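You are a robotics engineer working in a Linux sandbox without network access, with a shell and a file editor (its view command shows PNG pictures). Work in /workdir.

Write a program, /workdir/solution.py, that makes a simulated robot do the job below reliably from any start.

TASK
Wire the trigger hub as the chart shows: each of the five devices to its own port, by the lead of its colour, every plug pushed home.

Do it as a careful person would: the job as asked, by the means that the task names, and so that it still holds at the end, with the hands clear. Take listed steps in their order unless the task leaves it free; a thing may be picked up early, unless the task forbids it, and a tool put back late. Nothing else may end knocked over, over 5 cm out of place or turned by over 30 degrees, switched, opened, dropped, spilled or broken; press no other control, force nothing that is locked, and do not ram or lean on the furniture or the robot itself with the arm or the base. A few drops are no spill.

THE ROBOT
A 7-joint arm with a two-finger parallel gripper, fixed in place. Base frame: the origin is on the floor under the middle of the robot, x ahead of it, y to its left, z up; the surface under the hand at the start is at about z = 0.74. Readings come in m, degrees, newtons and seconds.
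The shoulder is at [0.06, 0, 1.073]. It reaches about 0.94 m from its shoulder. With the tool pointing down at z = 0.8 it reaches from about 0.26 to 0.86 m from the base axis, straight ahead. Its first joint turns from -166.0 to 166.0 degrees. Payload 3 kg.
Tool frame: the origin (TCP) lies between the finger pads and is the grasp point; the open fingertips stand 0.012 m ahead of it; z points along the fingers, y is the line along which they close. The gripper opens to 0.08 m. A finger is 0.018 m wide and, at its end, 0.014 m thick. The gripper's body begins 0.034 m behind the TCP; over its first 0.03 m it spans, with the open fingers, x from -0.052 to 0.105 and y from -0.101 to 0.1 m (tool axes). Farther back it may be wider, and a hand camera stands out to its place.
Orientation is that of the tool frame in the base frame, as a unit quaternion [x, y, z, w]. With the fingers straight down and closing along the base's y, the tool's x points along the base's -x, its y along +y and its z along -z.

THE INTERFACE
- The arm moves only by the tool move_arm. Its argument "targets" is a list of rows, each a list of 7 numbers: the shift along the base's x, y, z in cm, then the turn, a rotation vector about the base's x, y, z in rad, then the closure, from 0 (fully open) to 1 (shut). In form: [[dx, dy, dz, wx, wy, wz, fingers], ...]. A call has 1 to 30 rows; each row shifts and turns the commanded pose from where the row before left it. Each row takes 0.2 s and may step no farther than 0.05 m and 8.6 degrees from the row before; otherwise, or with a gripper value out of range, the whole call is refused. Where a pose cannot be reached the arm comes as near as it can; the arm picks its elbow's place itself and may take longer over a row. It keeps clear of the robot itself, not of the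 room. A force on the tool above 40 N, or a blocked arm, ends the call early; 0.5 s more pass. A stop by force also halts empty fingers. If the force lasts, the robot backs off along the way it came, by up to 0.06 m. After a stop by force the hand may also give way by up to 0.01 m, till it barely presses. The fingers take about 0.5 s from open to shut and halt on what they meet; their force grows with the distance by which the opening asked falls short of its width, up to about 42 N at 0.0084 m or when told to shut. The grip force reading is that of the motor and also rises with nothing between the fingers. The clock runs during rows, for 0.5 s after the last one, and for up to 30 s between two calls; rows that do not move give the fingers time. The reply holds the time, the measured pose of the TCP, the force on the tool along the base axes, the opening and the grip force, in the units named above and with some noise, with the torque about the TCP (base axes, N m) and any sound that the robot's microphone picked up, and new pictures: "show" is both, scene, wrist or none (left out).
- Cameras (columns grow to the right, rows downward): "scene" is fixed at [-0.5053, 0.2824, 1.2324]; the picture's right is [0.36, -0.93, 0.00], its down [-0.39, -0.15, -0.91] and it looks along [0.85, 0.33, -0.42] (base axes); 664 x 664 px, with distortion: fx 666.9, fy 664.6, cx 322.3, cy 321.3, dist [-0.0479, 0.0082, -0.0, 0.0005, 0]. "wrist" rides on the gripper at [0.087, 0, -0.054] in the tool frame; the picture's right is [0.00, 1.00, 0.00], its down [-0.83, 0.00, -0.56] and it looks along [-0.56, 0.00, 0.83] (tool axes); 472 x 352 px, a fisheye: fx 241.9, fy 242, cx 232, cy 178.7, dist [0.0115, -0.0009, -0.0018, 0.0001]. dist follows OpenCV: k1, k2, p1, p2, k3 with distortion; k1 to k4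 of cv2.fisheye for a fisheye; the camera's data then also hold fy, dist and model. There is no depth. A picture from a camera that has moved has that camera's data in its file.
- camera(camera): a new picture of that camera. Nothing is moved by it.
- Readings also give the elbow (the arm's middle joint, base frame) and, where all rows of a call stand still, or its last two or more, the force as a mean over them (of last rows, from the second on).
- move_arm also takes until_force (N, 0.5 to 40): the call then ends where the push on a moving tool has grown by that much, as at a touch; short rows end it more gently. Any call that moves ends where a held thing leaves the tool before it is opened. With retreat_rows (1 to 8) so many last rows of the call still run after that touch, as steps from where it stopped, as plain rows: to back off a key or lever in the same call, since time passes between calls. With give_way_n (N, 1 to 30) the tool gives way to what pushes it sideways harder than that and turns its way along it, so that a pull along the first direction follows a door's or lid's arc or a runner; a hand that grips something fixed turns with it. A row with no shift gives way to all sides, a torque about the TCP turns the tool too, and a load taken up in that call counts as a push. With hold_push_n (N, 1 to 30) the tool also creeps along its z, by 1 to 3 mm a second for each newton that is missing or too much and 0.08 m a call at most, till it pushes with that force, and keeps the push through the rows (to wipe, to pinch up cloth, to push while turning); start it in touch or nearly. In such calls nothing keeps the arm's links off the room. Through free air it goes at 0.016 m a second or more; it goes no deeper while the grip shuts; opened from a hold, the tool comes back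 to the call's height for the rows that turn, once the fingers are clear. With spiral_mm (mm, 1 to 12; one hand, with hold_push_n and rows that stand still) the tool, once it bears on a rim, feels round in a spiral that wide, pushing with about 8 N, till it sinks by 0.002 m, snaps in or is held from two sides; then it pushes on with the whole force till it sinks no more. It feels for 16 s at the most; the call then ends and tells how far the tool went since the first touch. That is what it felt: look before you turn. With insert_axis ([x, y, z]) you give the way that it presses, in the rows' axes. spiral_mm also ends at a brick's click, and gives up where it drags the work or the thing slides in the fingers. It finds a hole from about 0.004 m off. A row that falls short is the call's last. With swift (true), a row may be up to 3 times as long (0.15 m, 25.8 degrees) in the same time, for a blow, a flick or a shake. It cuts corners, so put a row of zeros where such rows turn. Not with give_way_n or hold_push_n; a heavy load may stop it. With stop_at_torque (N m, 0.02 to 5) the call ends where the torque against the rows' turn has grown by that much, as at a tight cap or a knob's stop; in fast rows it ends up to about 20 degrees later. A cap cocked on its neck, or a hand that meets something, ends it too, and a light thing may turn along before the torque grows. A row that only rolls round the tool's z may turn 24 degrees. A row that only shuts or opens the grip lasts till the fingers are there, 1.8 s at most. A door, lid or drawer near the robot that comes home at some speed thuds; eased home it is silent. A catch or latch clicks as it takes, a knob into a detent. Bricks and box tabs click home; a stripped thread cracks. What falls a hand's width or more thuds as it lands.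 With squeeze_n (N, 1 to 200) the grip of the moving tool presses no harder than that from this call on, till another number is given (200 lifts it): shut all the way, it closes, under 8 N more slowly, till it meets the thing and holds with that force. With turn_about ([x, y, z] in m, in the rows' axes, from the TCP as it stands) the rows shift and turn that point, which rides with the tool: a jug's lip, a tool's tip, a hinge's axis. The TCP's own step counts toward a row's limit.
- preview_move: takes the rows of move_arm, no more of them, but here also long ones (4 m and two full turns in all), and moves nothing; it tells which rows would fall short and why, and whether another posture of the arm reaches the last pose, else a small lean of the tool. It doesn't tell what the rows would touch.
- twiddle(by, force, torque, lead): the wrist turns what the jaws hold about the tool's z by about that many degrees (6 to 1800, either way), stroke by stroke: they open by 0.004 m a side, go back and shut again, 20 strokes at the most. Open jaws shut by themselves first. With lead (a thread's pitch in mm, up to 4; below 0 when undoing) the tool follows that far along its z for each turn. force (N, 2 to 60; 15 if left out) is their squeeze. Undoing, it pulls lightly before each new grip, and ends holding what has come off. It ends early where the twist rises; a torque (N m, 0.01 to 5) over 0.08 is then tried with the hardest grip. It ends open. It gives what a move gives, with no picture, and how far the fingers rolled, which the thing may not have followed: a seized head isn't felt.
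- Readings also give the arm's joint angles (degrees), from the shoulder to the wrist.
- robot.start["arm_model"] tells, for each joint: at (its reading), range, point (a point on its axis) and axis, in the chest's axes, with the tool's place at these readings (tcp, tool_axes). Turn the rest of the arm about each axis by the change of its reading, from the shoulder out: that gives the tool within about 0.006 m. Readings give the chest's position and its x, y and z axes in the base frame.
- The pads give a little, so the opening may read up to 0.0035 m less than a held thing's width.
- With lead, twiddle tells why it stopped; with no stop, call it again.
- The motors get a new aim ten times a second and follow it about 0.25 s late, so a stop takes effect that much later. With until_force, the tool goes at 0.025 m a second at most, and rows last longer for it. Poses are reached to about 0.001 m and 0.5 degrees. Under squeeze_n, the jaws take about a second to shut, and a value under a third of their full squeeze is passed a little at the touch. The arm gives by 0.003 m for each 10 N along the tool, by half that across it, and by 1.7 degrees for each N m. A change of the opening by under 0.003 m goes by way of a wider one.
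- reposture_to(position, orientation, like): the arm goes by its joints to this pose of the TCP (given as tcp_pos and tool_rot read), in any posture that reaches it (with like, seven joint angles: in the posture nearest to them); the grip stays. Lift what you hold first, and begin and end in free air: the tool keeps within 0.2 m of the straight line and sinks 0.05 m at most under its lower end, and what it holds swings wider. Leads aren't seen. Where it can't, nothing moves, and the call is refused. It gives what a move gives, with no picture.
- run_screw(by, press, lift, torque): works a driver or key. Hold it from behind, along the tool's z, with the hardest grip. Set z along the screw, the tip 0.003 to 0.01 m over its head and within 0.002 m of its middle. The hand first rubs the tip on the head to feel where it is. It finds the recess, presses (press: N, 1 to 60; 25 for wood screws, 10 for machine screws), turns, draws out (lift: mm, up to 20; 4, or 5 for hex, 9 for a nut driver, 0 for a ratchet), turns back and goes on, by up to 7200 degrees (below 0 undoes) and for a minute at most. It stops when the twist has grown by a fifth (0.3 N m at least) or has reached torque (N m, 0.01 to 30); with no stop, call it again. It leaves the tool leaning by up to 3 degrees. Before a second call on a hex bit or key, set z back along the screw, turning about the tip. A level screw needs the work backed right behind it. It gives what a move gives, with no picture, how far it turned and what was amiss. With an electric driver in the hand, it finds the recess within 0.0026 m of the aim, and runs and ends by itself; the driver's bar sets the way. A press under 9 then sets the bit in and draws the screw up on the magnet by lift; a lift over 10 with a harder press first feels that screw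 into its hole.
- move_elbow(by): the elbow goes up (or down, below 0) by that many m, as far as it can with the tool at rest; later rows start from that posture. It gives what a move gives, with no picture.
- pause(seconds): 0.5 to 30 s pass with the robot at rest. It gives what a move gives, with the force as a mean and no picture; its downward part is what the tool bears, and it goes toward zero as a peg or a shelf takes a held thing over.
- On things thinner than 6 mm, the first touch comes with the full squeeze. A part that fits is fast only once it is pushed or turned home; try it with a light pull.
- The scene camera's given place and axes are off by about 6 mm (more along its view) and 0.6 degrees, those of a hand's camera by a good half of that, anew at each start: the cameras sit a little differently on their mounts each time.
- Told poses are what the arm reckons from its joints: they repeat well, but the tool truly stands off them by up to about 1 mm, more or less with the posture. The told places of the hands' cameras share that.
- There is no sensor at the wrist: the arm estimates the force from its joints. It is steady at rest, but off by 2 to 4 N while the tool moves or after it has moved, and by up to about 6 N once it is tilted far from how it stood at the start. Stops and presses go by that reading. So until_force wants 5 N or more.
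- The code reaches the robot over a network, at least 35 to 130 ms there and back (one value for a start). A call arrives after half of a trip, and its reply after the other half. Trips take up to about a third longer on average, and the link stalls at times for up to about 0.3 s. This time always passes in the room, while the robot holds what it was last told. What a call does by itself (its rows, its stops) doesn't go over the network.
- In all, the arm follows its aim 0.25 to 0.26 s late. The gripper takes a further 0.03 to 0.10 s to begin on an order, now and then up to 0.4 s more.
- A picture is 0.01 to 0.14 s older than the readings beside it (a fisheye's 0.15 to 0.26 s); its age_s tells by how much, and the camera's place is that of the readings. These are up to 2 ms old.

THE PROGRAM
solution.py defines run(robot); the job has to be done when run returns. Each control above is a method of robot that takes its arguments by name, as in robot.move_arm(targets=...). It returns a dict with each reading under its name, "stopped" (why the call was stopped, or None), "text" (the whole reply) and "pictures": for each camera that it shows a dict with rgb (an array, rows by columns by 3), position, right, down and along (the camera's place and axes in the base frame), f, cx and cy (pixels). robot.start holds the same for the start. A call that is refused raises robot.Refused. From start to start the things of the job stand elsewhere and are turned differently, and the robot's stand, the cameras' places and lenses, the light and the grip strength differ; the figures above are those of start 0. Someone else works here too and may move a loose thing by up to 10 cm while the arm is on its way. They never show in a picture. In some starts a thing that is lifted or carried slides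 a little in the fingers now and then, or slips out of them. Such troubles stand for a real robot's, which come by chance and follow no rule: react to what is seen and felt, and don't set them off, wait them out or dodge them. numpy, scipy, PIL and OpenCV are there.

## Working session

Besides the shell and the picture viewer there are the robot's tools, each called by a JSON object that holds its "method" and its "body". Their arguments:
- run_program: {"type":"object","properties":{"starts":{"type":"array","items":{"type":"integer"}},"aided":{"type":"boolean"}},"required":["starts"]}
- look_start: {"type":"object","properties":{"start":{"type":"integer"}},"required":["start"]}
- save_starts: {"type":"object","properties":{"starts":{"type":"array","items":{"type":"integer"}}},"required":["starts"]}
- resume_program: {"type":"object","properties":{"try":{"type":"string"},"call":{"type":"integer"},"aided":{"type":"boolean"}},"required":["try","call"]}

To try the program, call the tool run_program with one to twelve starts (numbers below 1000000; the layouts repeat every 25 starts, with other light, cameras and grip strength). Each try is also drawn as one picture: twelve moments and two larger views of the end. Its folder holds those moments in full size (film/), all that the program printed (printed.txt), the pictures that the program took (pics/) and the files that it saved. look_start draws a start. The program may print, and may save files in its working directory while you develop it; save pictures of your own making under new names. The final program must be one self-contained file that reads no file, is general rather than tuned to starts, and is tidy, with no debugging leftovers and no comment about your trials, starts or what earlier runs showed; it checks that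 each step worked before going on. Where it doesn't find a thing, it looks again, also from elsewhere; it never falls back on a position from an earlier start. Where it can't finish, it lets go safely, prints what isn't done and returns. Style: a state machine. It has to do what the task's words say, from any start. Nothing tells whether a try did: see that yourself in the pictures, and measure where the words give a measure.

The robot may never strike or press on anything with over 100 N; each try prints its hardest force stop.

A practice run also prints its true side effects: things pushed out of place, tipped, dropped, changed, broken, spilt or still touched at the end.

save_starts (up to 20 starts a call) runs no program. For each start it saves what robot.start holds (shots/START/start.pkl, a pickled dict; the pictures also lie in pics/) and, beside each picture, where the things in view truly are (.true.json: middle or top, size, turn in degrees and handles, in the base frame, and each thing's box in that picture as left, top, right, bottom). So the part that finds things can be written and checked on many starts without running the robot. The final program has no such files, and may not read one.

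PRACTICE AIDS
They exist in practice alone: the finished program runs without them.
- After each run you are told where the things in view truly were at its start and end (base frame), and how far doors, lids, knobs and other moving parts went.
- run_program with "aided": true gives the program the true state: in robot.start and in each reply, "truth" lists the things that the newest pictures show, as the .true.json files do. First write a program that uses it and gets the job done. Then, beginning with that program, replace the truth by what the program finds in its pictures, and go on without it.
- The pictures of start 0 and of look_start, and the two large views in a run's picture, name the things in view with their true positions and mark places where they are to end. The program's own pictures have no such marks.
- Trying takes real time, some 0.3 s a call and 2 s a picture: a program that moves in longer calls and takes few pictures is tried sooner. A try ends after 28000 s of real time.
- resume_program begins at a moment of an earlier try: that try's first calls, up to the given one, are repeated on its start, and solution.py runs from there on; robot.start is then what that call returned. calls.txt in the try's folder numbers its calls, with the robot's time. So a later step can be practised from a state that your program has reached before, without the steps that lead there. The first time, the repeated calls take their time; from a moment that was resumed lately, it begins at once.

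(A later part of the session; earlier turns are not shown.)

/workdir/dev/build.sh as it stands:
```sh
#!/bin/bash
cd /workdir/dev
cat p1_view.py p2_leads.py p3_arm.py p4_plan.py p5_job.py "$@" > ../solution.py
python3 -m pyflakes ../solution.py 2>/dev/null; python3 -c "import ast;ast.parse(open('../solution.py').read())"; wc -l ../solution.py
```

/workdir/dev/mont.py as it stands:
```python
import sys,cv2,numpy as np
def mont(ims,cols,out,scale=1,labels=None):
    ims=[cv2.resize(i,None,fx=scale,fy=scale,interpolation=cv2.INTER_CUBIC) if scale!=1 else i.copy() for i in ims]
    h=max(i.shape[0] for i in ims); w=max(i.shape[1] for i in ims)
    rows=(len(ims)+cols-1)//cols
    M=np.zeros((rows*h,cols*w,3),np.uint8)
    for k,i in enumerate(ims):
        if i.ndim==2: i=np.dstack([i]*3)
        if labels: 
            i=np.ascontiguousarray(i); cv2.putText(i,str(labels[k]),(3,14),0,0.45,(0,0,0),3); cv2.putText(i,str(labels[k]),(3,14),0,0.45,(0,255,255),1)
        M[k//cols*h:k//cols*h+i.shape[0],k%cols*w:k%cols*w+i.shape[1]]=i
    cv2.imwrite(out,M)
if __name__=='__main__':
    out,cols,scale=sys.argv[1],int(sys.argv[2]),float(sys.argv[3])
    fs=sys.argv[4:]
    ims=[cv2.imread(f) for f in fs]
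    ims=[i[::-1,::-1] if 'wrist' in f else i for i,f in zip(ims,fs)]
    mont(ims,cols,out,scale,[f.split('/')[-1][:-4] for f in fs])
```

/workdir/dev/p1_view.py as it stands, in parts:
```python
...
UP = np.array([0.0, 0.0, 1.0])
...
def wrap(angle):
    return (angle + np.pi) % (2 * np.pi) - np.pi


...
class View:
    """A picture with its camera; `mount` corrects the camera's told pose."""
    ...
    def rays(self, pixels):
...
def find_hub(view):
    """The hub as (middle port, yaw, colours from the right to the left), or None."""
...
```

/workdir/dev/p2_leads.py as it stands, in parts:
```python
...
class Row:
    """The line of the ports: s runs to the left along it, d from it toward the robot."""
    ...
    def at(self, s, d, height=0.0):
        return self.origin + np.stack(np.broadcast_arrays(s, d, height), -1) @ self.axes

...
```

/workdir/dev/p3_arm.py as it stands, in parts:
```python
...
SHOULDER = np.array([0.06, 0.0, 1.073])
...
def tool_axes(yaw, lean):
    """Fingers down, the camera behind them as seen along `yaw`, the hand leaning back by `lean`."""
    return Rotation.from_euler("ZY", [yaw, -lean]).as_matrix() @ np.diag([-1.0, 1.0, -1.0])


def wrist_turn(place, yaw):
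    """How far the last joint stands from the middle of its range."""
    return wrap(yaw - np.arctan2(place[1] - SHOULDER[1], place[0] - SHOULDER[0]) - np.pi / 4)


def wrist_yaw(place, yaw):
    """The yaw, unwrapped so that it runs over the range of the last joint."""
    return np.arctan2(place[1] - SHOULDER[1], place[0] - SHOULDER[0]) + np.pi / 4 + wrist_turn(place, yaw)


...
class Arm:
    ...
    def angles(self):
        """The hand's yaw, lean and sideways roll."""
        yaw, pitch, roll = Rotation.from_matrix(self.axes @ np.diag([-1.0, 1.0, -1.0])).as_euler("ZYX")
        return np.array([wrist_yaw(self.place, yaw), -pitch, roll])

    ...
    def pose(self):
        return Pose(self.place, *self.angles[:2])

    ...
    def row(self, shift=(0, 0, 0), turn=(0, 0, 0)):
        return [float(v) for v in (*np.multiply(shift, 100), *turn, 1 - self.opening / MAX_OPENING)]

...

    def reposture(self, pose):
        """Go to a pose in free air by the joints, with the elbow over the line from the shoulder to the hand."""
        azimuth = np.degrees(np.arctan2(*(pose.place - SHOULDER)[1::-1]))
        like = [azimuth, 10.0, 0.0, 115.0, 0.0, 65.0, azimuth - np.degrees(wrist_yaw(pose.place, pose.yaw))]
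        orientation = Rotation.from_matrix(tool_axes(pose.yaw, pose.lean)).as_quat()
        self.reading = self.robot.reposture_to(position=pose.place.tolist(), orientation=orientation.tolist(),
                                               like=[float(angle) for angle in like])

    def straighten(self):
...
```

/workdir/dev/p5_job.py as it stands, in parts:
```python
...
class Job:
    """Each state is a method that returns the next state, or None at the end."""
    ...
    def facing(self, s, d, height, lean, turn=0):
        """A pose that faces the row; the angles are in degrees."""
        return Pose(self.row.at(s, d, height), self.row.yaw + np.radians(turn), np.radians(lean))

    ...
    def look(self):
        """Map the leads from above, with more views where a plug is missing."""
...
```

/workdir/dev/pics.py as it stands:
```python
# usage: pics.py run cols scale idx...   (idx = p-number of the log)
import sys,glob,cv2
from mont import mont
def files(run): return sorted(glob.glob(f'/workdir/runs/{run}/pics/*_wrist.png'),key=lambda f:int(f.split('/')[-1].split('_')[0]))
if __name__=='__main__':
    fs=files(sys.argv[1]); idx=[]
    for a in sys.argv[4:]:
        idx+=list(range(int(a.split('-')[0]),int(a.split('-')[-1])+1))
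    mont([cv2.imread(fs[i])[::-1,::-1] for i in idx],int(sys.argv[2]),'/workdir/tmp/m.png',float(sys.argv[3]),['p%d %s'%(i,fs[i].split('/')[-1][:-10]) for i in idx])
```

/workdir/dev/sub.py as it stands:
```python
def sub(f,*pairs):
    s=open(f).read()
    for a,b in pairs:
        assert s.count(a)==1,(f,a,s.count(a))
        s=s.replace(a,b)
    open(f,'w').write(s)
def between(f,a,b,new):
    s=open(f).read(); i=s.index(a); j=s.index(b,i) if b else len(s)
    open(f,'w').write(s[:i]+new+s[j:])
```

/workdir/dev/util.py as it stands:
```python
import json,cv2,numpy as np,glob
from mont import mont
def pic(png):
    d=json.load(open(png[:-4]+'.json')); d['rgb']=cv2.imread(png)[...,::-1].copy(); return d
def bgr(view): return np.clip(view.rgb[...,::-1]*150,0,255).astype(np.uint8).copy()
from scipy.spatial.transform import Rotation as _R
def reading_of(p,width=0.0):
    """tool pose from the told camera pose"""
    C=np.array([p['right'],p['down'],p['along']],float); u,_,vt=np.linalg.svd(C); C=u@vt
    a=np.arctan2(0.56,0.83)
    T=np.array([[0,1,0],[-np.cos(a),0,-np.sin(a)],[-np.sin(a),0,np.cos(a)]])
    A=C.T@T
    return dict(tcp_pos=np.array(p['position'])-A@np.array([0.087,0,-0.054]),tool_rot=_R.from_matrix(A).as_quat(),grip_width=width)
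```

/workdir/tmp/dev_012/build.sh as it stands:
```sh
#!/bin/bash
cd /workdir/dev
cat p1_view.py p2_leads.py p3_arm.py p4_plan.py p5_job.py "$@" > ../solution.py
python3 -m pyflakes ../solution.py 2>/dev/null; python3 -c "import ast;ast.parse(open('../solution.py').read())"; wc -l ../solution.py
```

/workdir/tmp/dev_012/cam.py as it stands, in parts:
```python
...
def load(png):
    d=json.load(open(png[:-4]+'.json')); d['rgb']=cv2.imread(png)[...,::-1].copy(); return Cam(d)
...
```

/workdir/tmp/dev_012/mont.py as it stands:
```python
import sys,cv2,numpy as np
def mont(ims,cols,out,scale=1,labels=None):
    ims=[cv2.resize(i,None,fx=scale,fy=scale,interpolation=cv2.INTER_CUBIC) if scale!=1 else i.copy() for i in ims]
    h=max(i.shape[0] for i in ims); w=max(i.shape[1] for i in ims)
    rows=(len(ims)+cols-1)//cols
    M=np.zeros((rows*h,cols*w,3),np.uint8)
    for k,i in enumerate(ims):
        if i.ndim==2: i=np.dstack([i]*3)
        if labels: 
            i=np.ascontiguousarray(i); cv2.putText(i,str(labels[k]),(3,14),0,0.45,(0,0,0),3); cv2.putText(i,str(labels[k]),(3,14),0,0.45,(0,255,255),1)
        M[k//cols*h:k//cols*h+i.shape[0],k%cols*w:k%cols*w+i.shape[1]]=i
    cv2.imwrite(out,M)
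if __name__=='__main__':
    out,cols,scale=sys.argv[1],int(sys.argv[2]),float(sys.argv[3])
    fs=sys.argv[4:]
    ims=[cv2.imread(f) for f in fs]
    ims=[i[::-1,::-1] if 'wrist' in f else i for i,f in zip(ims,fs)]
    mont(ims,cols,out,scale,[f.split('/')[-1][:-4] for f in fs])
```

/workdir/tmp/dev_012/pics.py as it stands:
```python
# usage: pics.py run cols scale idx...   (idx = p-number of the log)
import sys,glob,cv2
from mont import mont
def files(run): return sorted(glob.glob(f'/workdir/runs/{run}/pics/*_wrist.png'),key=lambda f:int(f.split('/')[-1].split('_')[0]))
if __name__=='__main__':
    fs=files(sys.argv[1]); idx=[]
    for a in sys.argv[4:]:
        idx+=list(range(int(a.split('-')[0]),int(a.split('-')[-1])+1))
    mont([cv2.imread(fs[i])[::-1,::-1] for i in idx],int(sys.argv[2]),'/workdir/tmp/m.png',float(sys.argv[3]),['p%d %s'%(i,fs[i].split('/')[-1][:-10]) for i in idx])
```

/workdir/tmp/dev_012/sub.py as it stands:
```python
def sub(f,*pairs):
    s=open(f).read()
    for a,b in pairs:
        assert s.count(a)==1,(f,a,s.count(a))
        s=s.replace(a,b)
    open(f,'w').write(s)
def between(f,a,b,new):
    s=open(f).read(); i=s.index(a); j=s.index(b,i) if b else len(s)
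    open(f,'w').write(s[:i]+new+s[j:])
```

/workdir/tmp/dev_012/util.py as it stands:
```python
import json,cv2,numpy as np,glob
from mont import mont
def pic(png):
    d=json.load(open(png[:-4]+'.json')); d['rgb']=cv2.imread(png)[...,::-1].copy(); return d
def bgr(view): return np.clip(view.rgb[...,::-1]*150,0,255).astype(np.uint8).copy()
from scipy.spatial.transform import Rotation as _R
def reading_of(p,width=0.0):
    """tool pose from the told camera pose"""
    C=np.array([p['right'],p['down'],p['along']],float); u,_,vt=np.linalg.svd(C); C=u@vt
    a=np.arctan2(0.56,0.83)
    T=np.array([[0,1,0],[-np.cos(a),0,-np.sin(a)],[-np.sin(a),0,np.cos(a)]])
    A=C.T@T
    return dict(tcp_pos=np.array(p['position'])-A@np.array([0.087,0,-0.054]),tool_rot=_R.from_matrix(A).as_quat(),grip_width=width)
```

View /workdir/tmp/a.png

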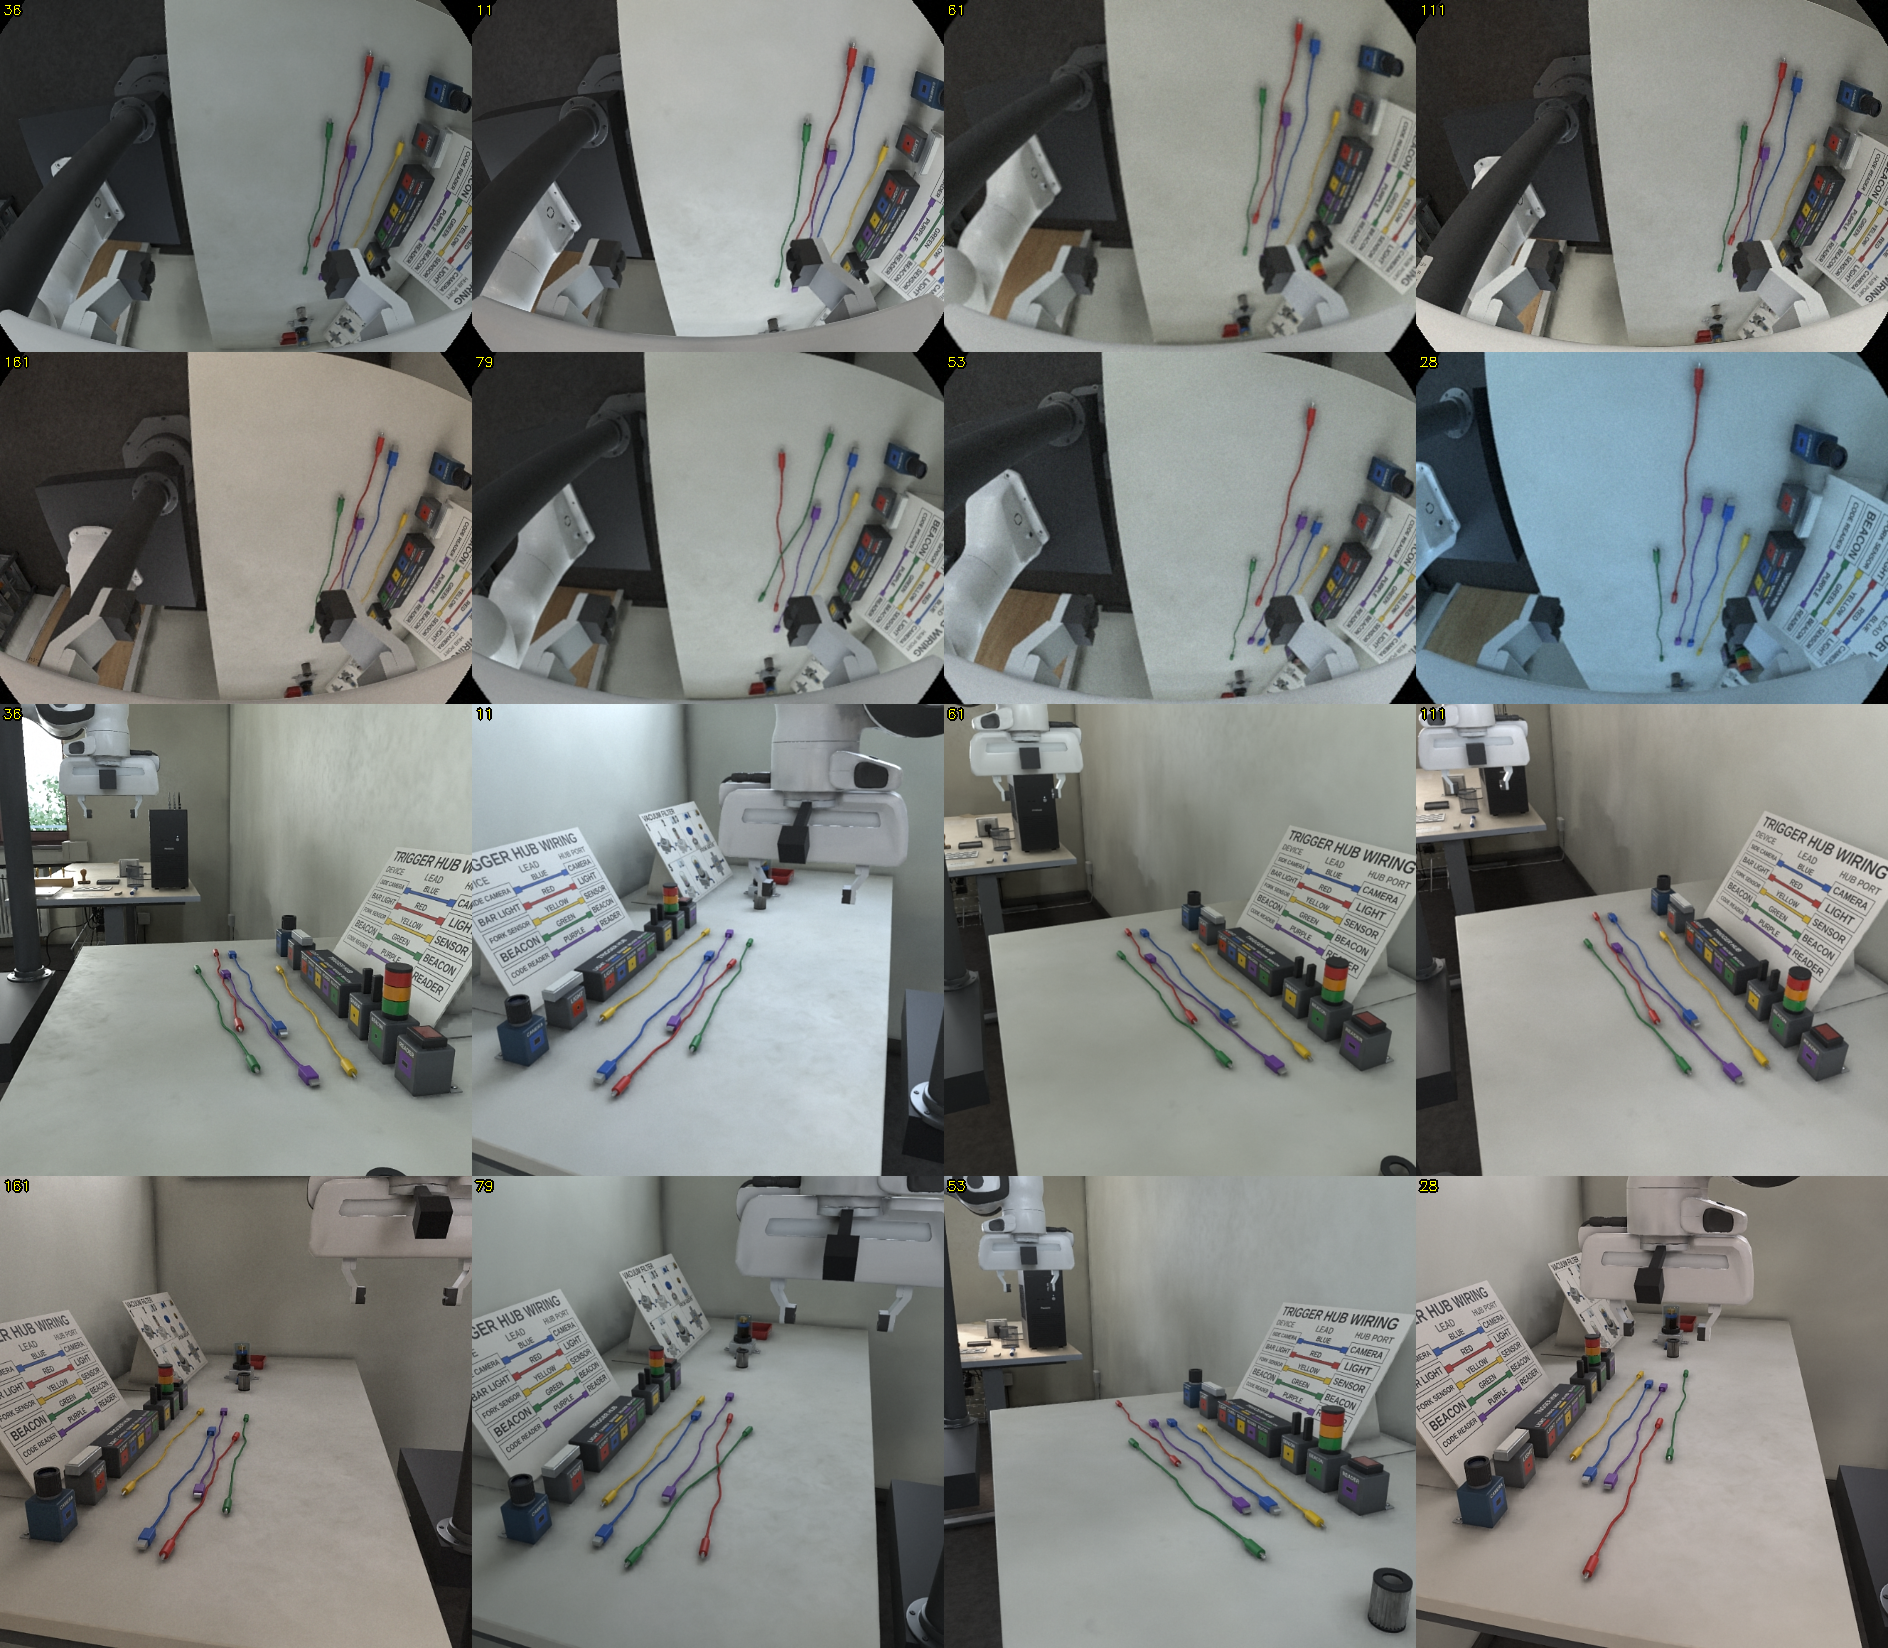

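```bash
cd /workdir/dev && cat > e4.py <<'E'

def run(robot):
    arm=Arm(robot)
    def aim(place,target):
        along=np.array(target,float)-place; along/=np.linalg.norm(along)
        right=np.cross(UP,along); right/=np.linalg.norm(right)   # picture upside down, as with the tool pointing down
        down=np.cross(along,right)
        a=np.arctan2(0.56,0.83)
        T=np.array([[0,1,0],[-np.cos(a),0,-np.sin(a)],[-np.sin(a),0,np.cos(a)]])
        return np.array([right,down,along]).T@T
    for place,target in [((0.35,0.45,1.15),(-0.15,0.18,1.3)),((0.35,0.45,1.3),(-0.1,0.1,1.55)),((0.45,0.1,1.3),(-0.15,0.18,1.5)),((0.35,-0.3,1.3),(-0.15,0.18,1.5)),((0.1,-0.45,1.3),(-0.15,0.18,1.4))]:
        place=np.array(place)
        for flip in (0,1):
            A=aim(place,target)
            if flip:
                al=A@np.array([-0.56,0,0.83]); A=Rotation.from_rotvec(np.pi*al/np.linalg.norm(al)).as_matrix()@A
            try:
                arm.reading=robot.reposture_to(position=place.tolist(),orientation=Rotation.from_matrix(A).as_quat().tolist())
                arm.look(); print(place,flip,arm.reading['joint angles']); break
            except robot.Refused as e: print(place,flip,e)
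E
./build.sh e4.py
```

```text
1287 ../solution.py
```

{"method": "run_program", "body": {"starts": [30], "aided": true}}

```text
start 30: the program ran to its end; ended at 18 s after 10 calls; force stops 0; side effects: none; picture: runs/016_start30/film.png
truly, at the start (base frame, m): blue lead middle [-0.03, 0.61, 0.743]; blue plug middle [-0.244, 0.585, 0.746], turned 97.0 degrees; blue plug middle [0.185, 0.634, 0.746], turned -84.0 degrees; red lead middle [0.035, 0.516, 0.743]; red plug middle [-0.177, 0.549, 0.746], turned 81.0 degrees; red plug middle [0.245, 0.479, 0.746], turned -96.0 degrees; yellow lead middle [0.112, 0.65, 0.743]; yellow plug middle [0.328, 0.634, 0.746], turned -94.0 degrees; yellow plug middle [-0.103, 0.664, 0.746], turned 86.0 degrees; green lead middle [0.019, 0.488, 0.744]; green plug middle [0.216, 0.556, 0.746], turned -64.0 degrees; green plug middle [-0.191, 0.481, 0.746], turned 85.0 degrees; purple lead middle [0.059, 0.598, 0.743]; purple plug middle [0.272, 0.588, 0.746], turned -89.0 degrees; purple plug middle [-0.152, 0.622, 0.747], turned 79.0 degrees; new element middle [0.615, 0.605, 0.765], turned 0.0 degrees
truly, at the end (base frame, m): blue lead middle [-0.03, 0.61, 0.743]; blue plug middle [-0.244, 0.585, 0.746], turned 97.0 degrees; blue plug middle [0.185, 0.634, 0.746], turned -84.0 degrees; red lead middle [0.035, 0.516, 0.743]; red plug middle [-0.177, 0.549, 0.746], turned 81.0 degrees; red plug middle [0.245, 0.479, 0.746], turned -96.0 degrees; yellow lead middle [0.112, 0.65, 0.743]; yellow plug middle [0.328, 0.634, 0.746], turned -94.0 degrees; yellow plug middle [-0.103, 0.664, 0.746], turned 86.0 degrees; green lead middle [0.019, 0.488, 0.744]; green plug middle [0.216, 0.556,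 0.746], turned -64.0 degrees; green plug middle [-0.191, 0.481, 0.746], turned 85.0 degrees; purple lead middle [0.059, 0.598, 0.743]; purple plug middle [0.272, 0.588, 0.746], turned -89.0 degrees; purple plug middle [-0.152, 0.622, 0.747], turned 79.0 degrees
[0.35 0.45 1.15] 0 [16.9, 59.8, 64.3, 53.1, 7.5, 141.3, -115.3]
[0.35 0.45 1.3 ] 0 it found no way there; nothing moved
[0.35 0.45 1.3 ] 1 it found no way there; nothing moved
[0.45 0.1  1.3 ] 0 [-11.3, 18.9, 17.9, 73.0, 31.9, 158.7, -140.6]
[ 0.35 -0.3   1.3 ] 0 [-53.4, 27.3, 12.5, 56.0, -1.9, 169.4, -176.0]
[ 0.1  -0.45  1.3 ] 0 [-93.5, 34.5, 31.4, 44.5, -32.2, 168.6, -195.7]
```

```bash
cd /workdir/dev && python3 pics.py 016_start30 2 2.0 1-4
```

```text
(no output)
```

View /workdir/tmp/m.png

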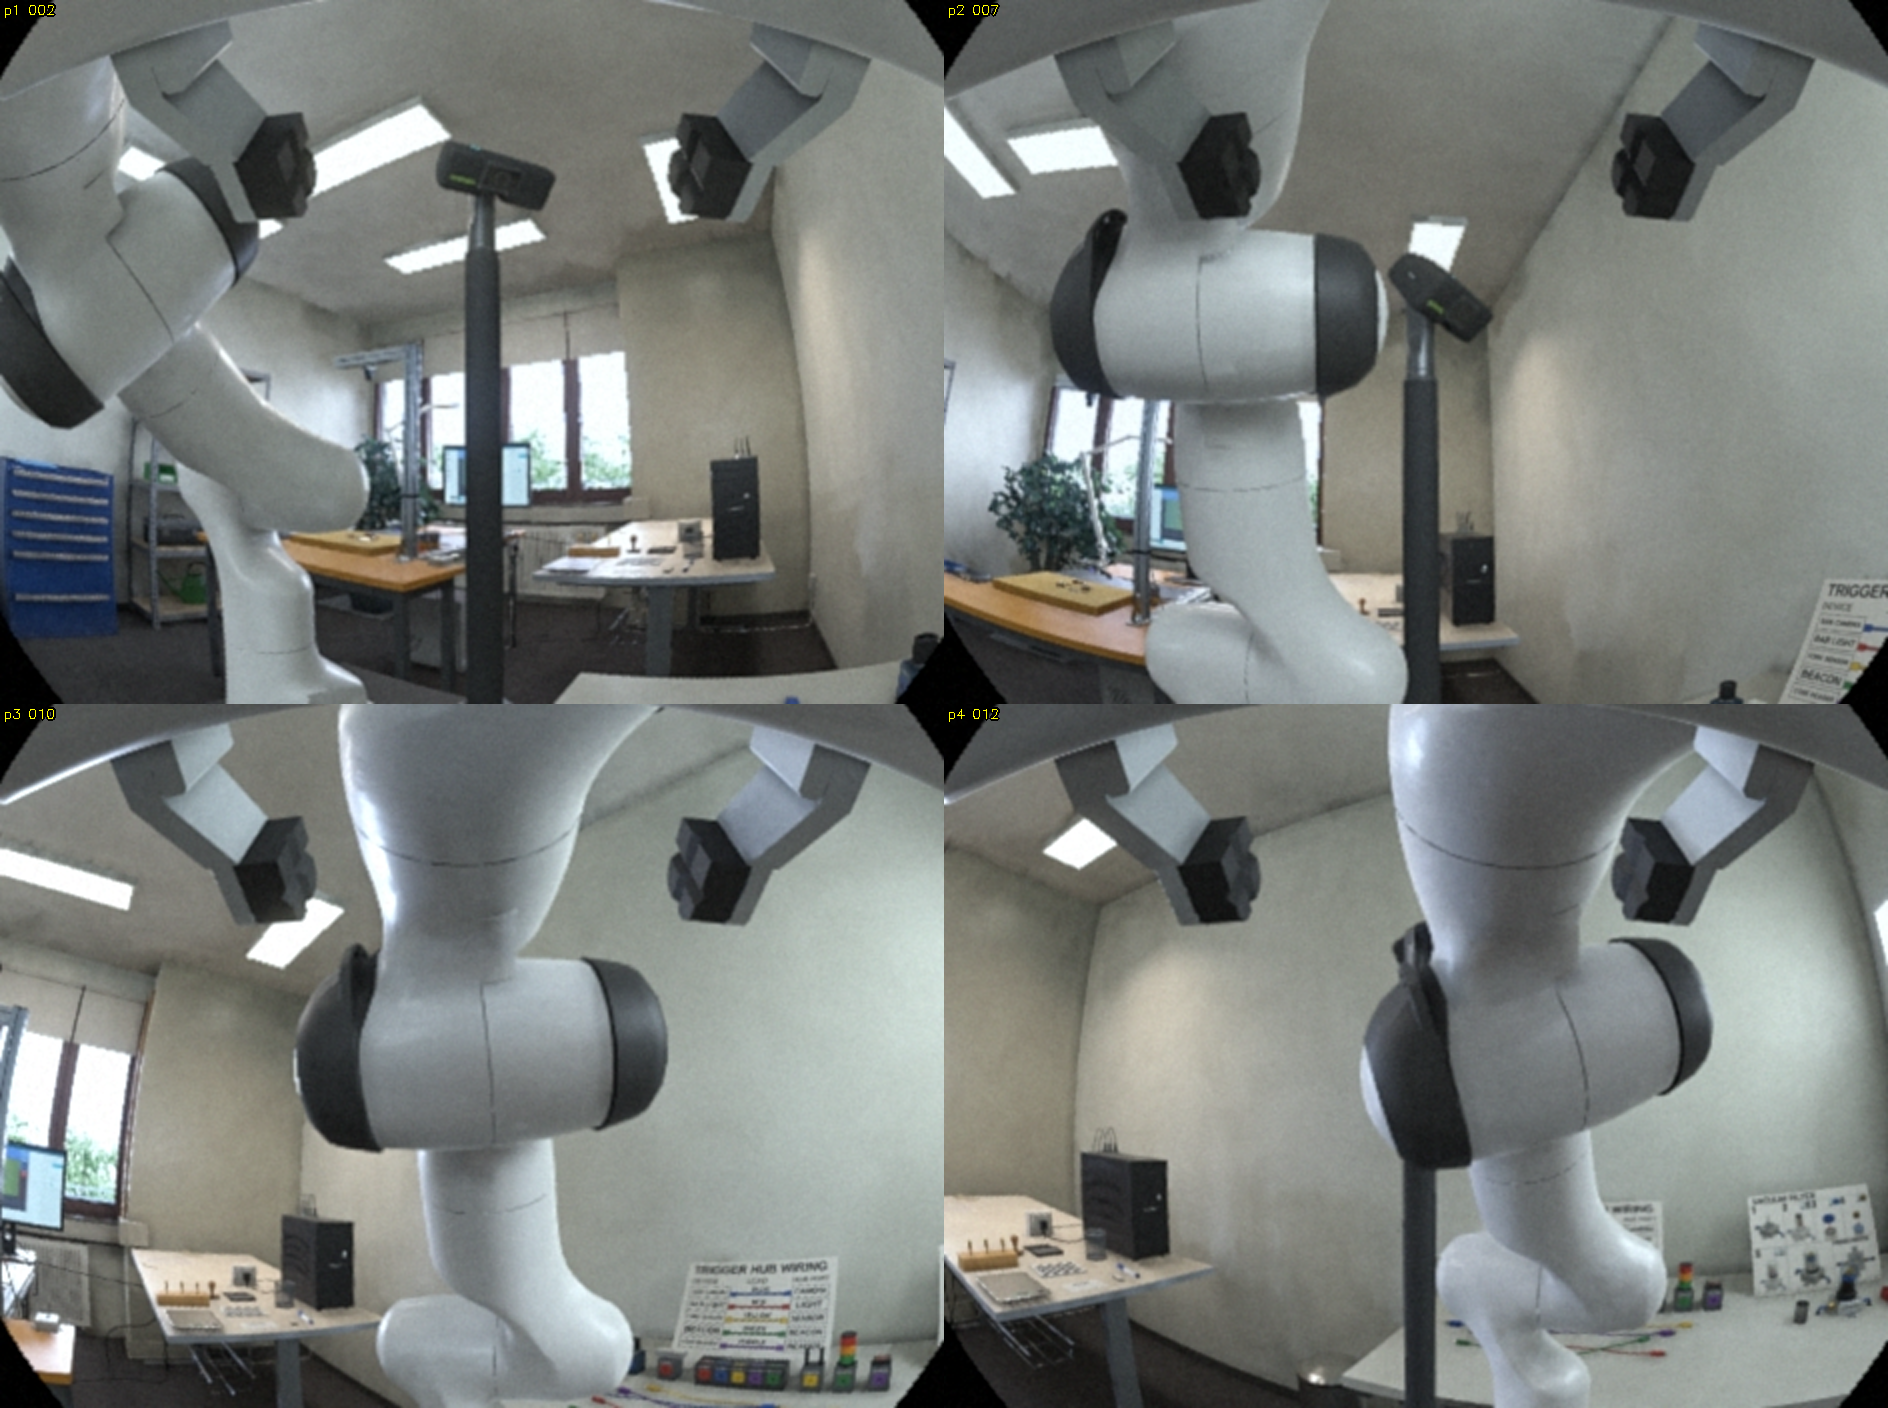

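```bash
cd /workdir/dev && cat > t12.py <<'E'
exec(open('p1_view.py').read())
from util import *
from pics import files
fs=files('016_start30')
def tri(obs):
    A=[];b=[]
    for i,(x,y) in obs:
        v=View(pic(fs[i])); r=v.rays(np.array([471.5-x/2,351.5-y/2])); P=np.eye(3)-np.outer(r,r); A.append(P); b.append(P@v.place)
    print(np.linalg.lstsq(np.vstack(A),np.concatenate(b),rcond=None)[0].round(3))
tri([(1,(482,250)),(2,(1421-944,380))])
tri([(1,(483,200)),(2,(1419-944,315))])
tri([(1,(440,160)),(2,(1395-944,268))])
tri([(1,(552,190)),(2,(1488-944,322))])
tri([(1,(484,500)),(2,(1421-944,600))])
E
python3 t12.py; python3 -c "
import pickle
m=pickle.load(open('../shots/36/start.pkl','rb'))['arm_model']
for k,v in m.items(): print(k,v)"
```

```text
[-0.16   0.179  1.411]
[-0.173  0.175  1.514]
[-0.106  0.133  1.563]
[-0.188  0.289  1.511]
[-0.18   0.177  1.067]
at [57.17, -41.48, 60.87, 134.44, 37.27, 72.92, 97.92]
range [[-164.0, 164.0], [-99.0, 99.0], [-164.0, 164.0], [6.0, 174.0], [-164.0, 164.0], [-33.0, 179.0], [-209.0, 119.0]]
point [[0.06, 0.0, 0.0], [0.06, 0.0, 0.0], [-0.0535, -0.1759, 0.2367], [-0.0977, -0.1115, 0.2633], [-0.2004, 0.2642, 0.213], [-0.2004, 0.2642, 0.213], [-0.2125, 0.3513, 0.106]]
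axis [[0.0, 0.0, 1.0], [-0.8403, 0.5421, 0.0], [-0.3591, -0.5566, 0.7492], [-0.7638, -0.2861, -0.5786], [-0.1315, 0.9466, -0.2944], [-0.9905, -0.1376, 0.0002], [-0.0001, -0.0008, -1.0]]
slides [False, False, False, False, False, False, False]
tcp [-0.2125, 0.3512, 0.006]
tool_axes [[-1.0, 0.0002, 0.0001], [0.0002, 1.0, -0.0008], [-0.0001, -0.0008, -1.0]]
```

```bash
cd /workdir/dev && cat > t13.py <<'E'
import pickle,numpy as np
from scipy.spatial.transform import Rotation as Rot
def chain(m,q):
    pts=np.array(m['point']+[m['tcp']],float); A=np.array(m['tool_axes']).T
    for i in range(6,-1,-1):
        r=Rot.from_rotvec(np.array(m['axis'][i])*np.radians(q[i]-m['at'][i])).as_matrix()
        pts[i+1:]=(pts[i+1:]-m['point'][i])@r.T+m['point'][i]; A=r@A
    return pts+[0,0,1.073],A
pole=np.vstack([np.linspace([-.16,.18,.74],[-.16,.18,1.5],77),np.linspace([-.106,.133,1.56],[-.188,.289,1.51],20)])
def clear(m,q):
    p,A=chain(m,q)
    body=np.vstack([np.linspace(p[i],p[i+1],20) for i in range(1,7)]+[p[-1]+A@np.array([x,y,-.06]) for x,y in((0,.06),(0,-.06),(.06,0))])
    return np.linalg.norm(body[:,None]-pole,axis=2).min(),p
for s in [11,36,61,111,161,79,53,7,0,1,6,8]:
    d=pickle.load(open(f'../shots/{s}/start.pkl','rb')); m=d['arm_model']; q=np.array(m['at'])
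    a=q.copy(); a[3]=40
    W=[q,a,np.array([45,-25,0,40,0,75,0.]),np.array([45,-10,0,130,0,60,0.])]
    out=[];P=[]
    for u,v in zip(W,W[1:]):
        c=[clear(m,x) for x in np.linspace(u,v,20)]; out.append([round(x[0],2) for x in c[::4]]+[round(min(x[0] for x in c),3)]); P+=[x[1][-1] for x in c]
    print(s,out,np.min(P,0).round(2),np.max(P,0).round(2))
E
python3 t13.py | sed 's/np.float64(\([0-9.]*\))/\1/g'
```

```text
11 [[0.0, 0.06, 0.12, 0.18, 0.23, 0.004], [0.26, 0.21, 0.18, 0.17, 0.19, 0.168], [0.21, 0.22, 0.24, 0.26, 0.27, 0.212]] [-0.54 -0.02  1.02] [0.45 0.4  1.88]
36 [[0.02, 0.08, 0.14, 0.21, 0.26, 0.02], [0.28, 0.24, 0.2, 0.18, 0.19, 0.183], [0.21, 0.22, 0.24, 0.26, 0.27, 0.212]] [-0.52 -0.05  1.07] [0.45 0.39 1.88]
61 [[0.02, 0.04, 0.1, 0.19, 0.25, 0.012], [0.28, 0.24, 0.2, 0.19, 0.2, 0.189], [0.21, 0.22, 0.24, 0.26, 0.27, 0.212]] [-0.48 -0.01  1.07] [0.45 0.39 1.88]
111 [[0.03, 0.08, 0.14, 0.21, 0.26, 0.025], [0.28, 0.24, 0.2, 0.18, 0.19, 0.185], [0.21, 0.22, 0.24, 0.26, 0.27, 0.212]] [-0.5  -0.06  1.07] [0.45 0.39 1.88]
161 [[0.08, 0.16, 0.23, 0.28, 0.28, 0.078], [0.28, 0.28, 0.25, 0.2, 0.2, 0.195], [0.21, 0.22, 0.24, 0.26, 0.27, 0.212]] [-0.61 -0.16  1.07] [0.45 0.39 1.88]
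79 [[0.02, 0.05, 0.13, 0.22, 0.28, 0.011], [0.28, 0.27, 0.23, 0.2, 0.2, 0.198], [0.21, 0.22, 0.24, 0.26, 0.27, 0.212]] [-0.49 -0.07  1.07] [0.45 0.39 1.88]
53 [[0.04, 0.03, 0.1, 0.19, 0.26, 0.01], [0.28, 0.25, 0.21, 0.19, 0.2, 0.191], [0.21, 0.22, 0.24, 0.26, 0.27, 0.212]] [-0.52 -0.05  1.05] [0.45 0.4  1.88]
7 [[0.13, 0.11, 0.09, 0.04, 0.05, 0.026], [0.1, 0.12, 0.14, 0.17, 0.19, 0.105], [0.21, 0.22, 0.24, 0.26, 0.27, 0.212]] [-0.21  0.12  1.01] [0.45 0.56 1.89]
0 [[0.27, 0.27, 0.27, 0.26, 0.24, 0.226], [0.23, 0.22, 0.21, 0.21, 0.21, 0.212], [0.21, 0.22, 0.24, 0.26, 0.27, 0.212]] [0.18 0.12 1.  ] [0.45 0.63 1.87]
1 [[0.23, 0.23, 0.23, 0.2, 0.18, 0.17], [0.17, 0.18, 0.19, 0.2, 0.21, 0.17], [0.21, 0.22, 0.24, 0.26, 0.27, 0.212]] [0.05 0.   1.07] [0.49 0.39 1.93]
6 [[0.17, 0.17, 0.17, 0.17, 0.17, 0.149], [0.15, 0.14, 0.15, 0.17, 0.2, 0.138], [0.21, 0.22, 0.24, 0.26, 0.27, 0.212]] [ 0.08 -0.47  1.04] [0.45 0.39 1.94]
8 [[0.2, 0.2, 0.2, 0.2, 0.2, 0.195], [0.2, 0.22, 0.24, 0.24, 0.23, 0.195], [0.21, 0.22, 0.24, 0.26, 0.27, 0.211]] [-0.02 -0.51  1.07] [0.45 0.39 1.88]
```

```bash
cd /workdir/dev && python3 -c "
import json,glob
for s in (30,36,11,61,111,161,79,53): print(s,json.load(open(f'../shots/{s}/pics/000_scene.json'))['position'])
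"
python3 - <<'E'
from sub import *
sub('p3_arm.py',
('''    def reposture(self, pose):
        """Go to a pose in free air by the joints, with the elbow over the line from the shoulder to the hand."""
        azimuth = np.degrees(np.arctan2(*(pose.place - SHOULDER)[1::-1]))
        like = [azimuth, 10.0, 0.0, 115.0, 0.0, 65.0, azimuth - np.degrees(wrist_yaw(pose.place, pose.yaw))]
        orientation = Rotation.from_matrix(tool_axes(pose.yaw, pose.lean)).as_quat()
        self.reading = self.robot.reposture_to(position=pose.place.tolist(), orientation=orientation.tolist(),
                                               like=[float(angle) for angle in like])
''','''    def by_joints(self, place, axes, like):
        self.reading = self.robot.reposture_to(position=place.tolist(), like=[float(angle) for angle in like],
                                               orientation=Rotation.from_matrix(axes).as_quat().tolist())

    def reposture(self, pose):
        """Go to a pose in free air by the joints, with the elbow over the line from the shoulder to the hand."""
        azimuth = np.degrees(bearing(pose.place))
        like = [azimuth, 10, 0, 115, 0, 65, azimuth - np.degrees(wrist_yaw(pose.place, pose.yaw))]
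        self.by_joints(pose.place, tool_axes(pose.yaw, pose.lean), like)

    def tool_at(self, joints):
        """The tool's place and axes at these joint angles."""
        model = self.robot.start["arm_model"]
        place, axes = np.array(model["tcp"]), np.array(model["tool_axes"]).T
        for point, axis, angle in reversed(list(zip(model["point"], model["axis"], joints - np.array(model["at"])))):
            turn = Rotation.from_rotvec(np.radians(angle) * np.array(axis)).as_matrix()
            place, axes = turn @ (place - point) + point, turn @ axes
        return place + self.reading["chest position"], axes

    def unhook(self):
        """Free a forearm that is caught behind the robot's mast: lift it over the mast and lower it in front."""
        caught = np.array(self.reading["joint angles"])
        route = [caught, np.where(np.arange(7) == 3, 50, caught), (45, -25, 0, 50, 0, 75, 0), (45, -10, 0, 130, 0, 60, 0)]
        for first, last in zip(route, route[1:]):
            for joints in np.linspace(first, last, 4)[1:]:
                self.by_joints(*self.tool_at(joints), joints)
'''),
('''def wrist_turn(place, yaw):
    """How far the last joint stands from the middle of its range."""
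    return wrap(yaw - np.arctan2(place[1] - SHOULDER[1], place[0] - SHOULDER[0]) - np.pi / 4)
''','''def bearing(place):
    return np.arctan2(place[1] - SHOULDER[1], place[0] - SHOULDER[0])


def wrist_turn(place, yaw):
    """How far the last joint stands from the middle of its range."""
    return wrap(yaw - bearing(place) - np.pi / 4)
'''),
('return np.arctan2(place[1] - SHOULDER[1], place[0] - SHOULDER[0]) + np.pi / 4 + wrist_turn(place, yaw)','return bearing(place) + np.pi / 4 + wrist_turn(place, yaw)'))
E
cat > e5.py <<'E'

def run(robot):
    J=Job(robot); arm=J.arm
    q=lambda: arm.reading['joint angles']
    hub=find_hub(View(robot.start['pictures']['scene'])) or find_hub(arm.look())
    J.row=Row(*hub[:2]); print(J.row.origin.round(3),q())
    try:
        arm.reposture(J.facing(0,0.19,0.24,-10)); print('direct',q(),arm.reading['time_s'])
    except robot.Refused as e:
        print(e)
        b=arm.by_joints
        def bj(*a):
            b(*a); print('  ',np.round(a[2]),q(),arm.reading['tcp_pos'],arm.reading['stopped'],arm.reading['time_s'])
        arm.by_joints=bj
        arm.unhook(); arm.reposture(J.facing(0,0.19,0.24,-10))
    if robot.start['tcp_pos'][0]<-0.26:
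        for d in (0.345,0.265,0.155):
          for yaw,lean in ((90,0),(90,25),(0,0),(-90,0)):
            out=[]
            for h in (0.145,0.014):
                arm.reposture(J.facing(0.1,0.205,0.25,0,yaw))
                rows=sum(arm.route([J.facing(0.1,d,h,lean,yaw)],0.3),[]); n=len(rows)
                k=(30-n); rows+=[arm.row(0.015*J.row.axes[0])]*k
                t=robot.preview_move(targets=rows)['text']
                import re
                m=re.search(r'rows? (\d+)',t)
                if m:
                    s=0.1+(int(m[1])-n)*0.015; out.append('%.3f %.0f %s'%(s,np.degrees(bearing(J.row.at(s,d))),'body' if 'body' in t else t[:90]))
                else: out.append('ok to %.2f'%(0.1+k*0.015))
            print(d,yaw,lean,out)
E
./build.sh e5.py
```

```text
30 [-0.7276, 0.3233, 1.1564]
36 [0.8693, 0.4351, 1.0657]
11 [-0.7356, 0.2796, 1.1704]
61 [0.7991, 0.2706, 1.1863]
111 [0.7714, 0.2928, 1.2761]
161 [-0.7912, 0.4041, 1.1123]
79 [-0.6277, 0.3424, 1.2218]
53 [1.0075, 0.2716, 1.0729]
1320 ../solution.py
```

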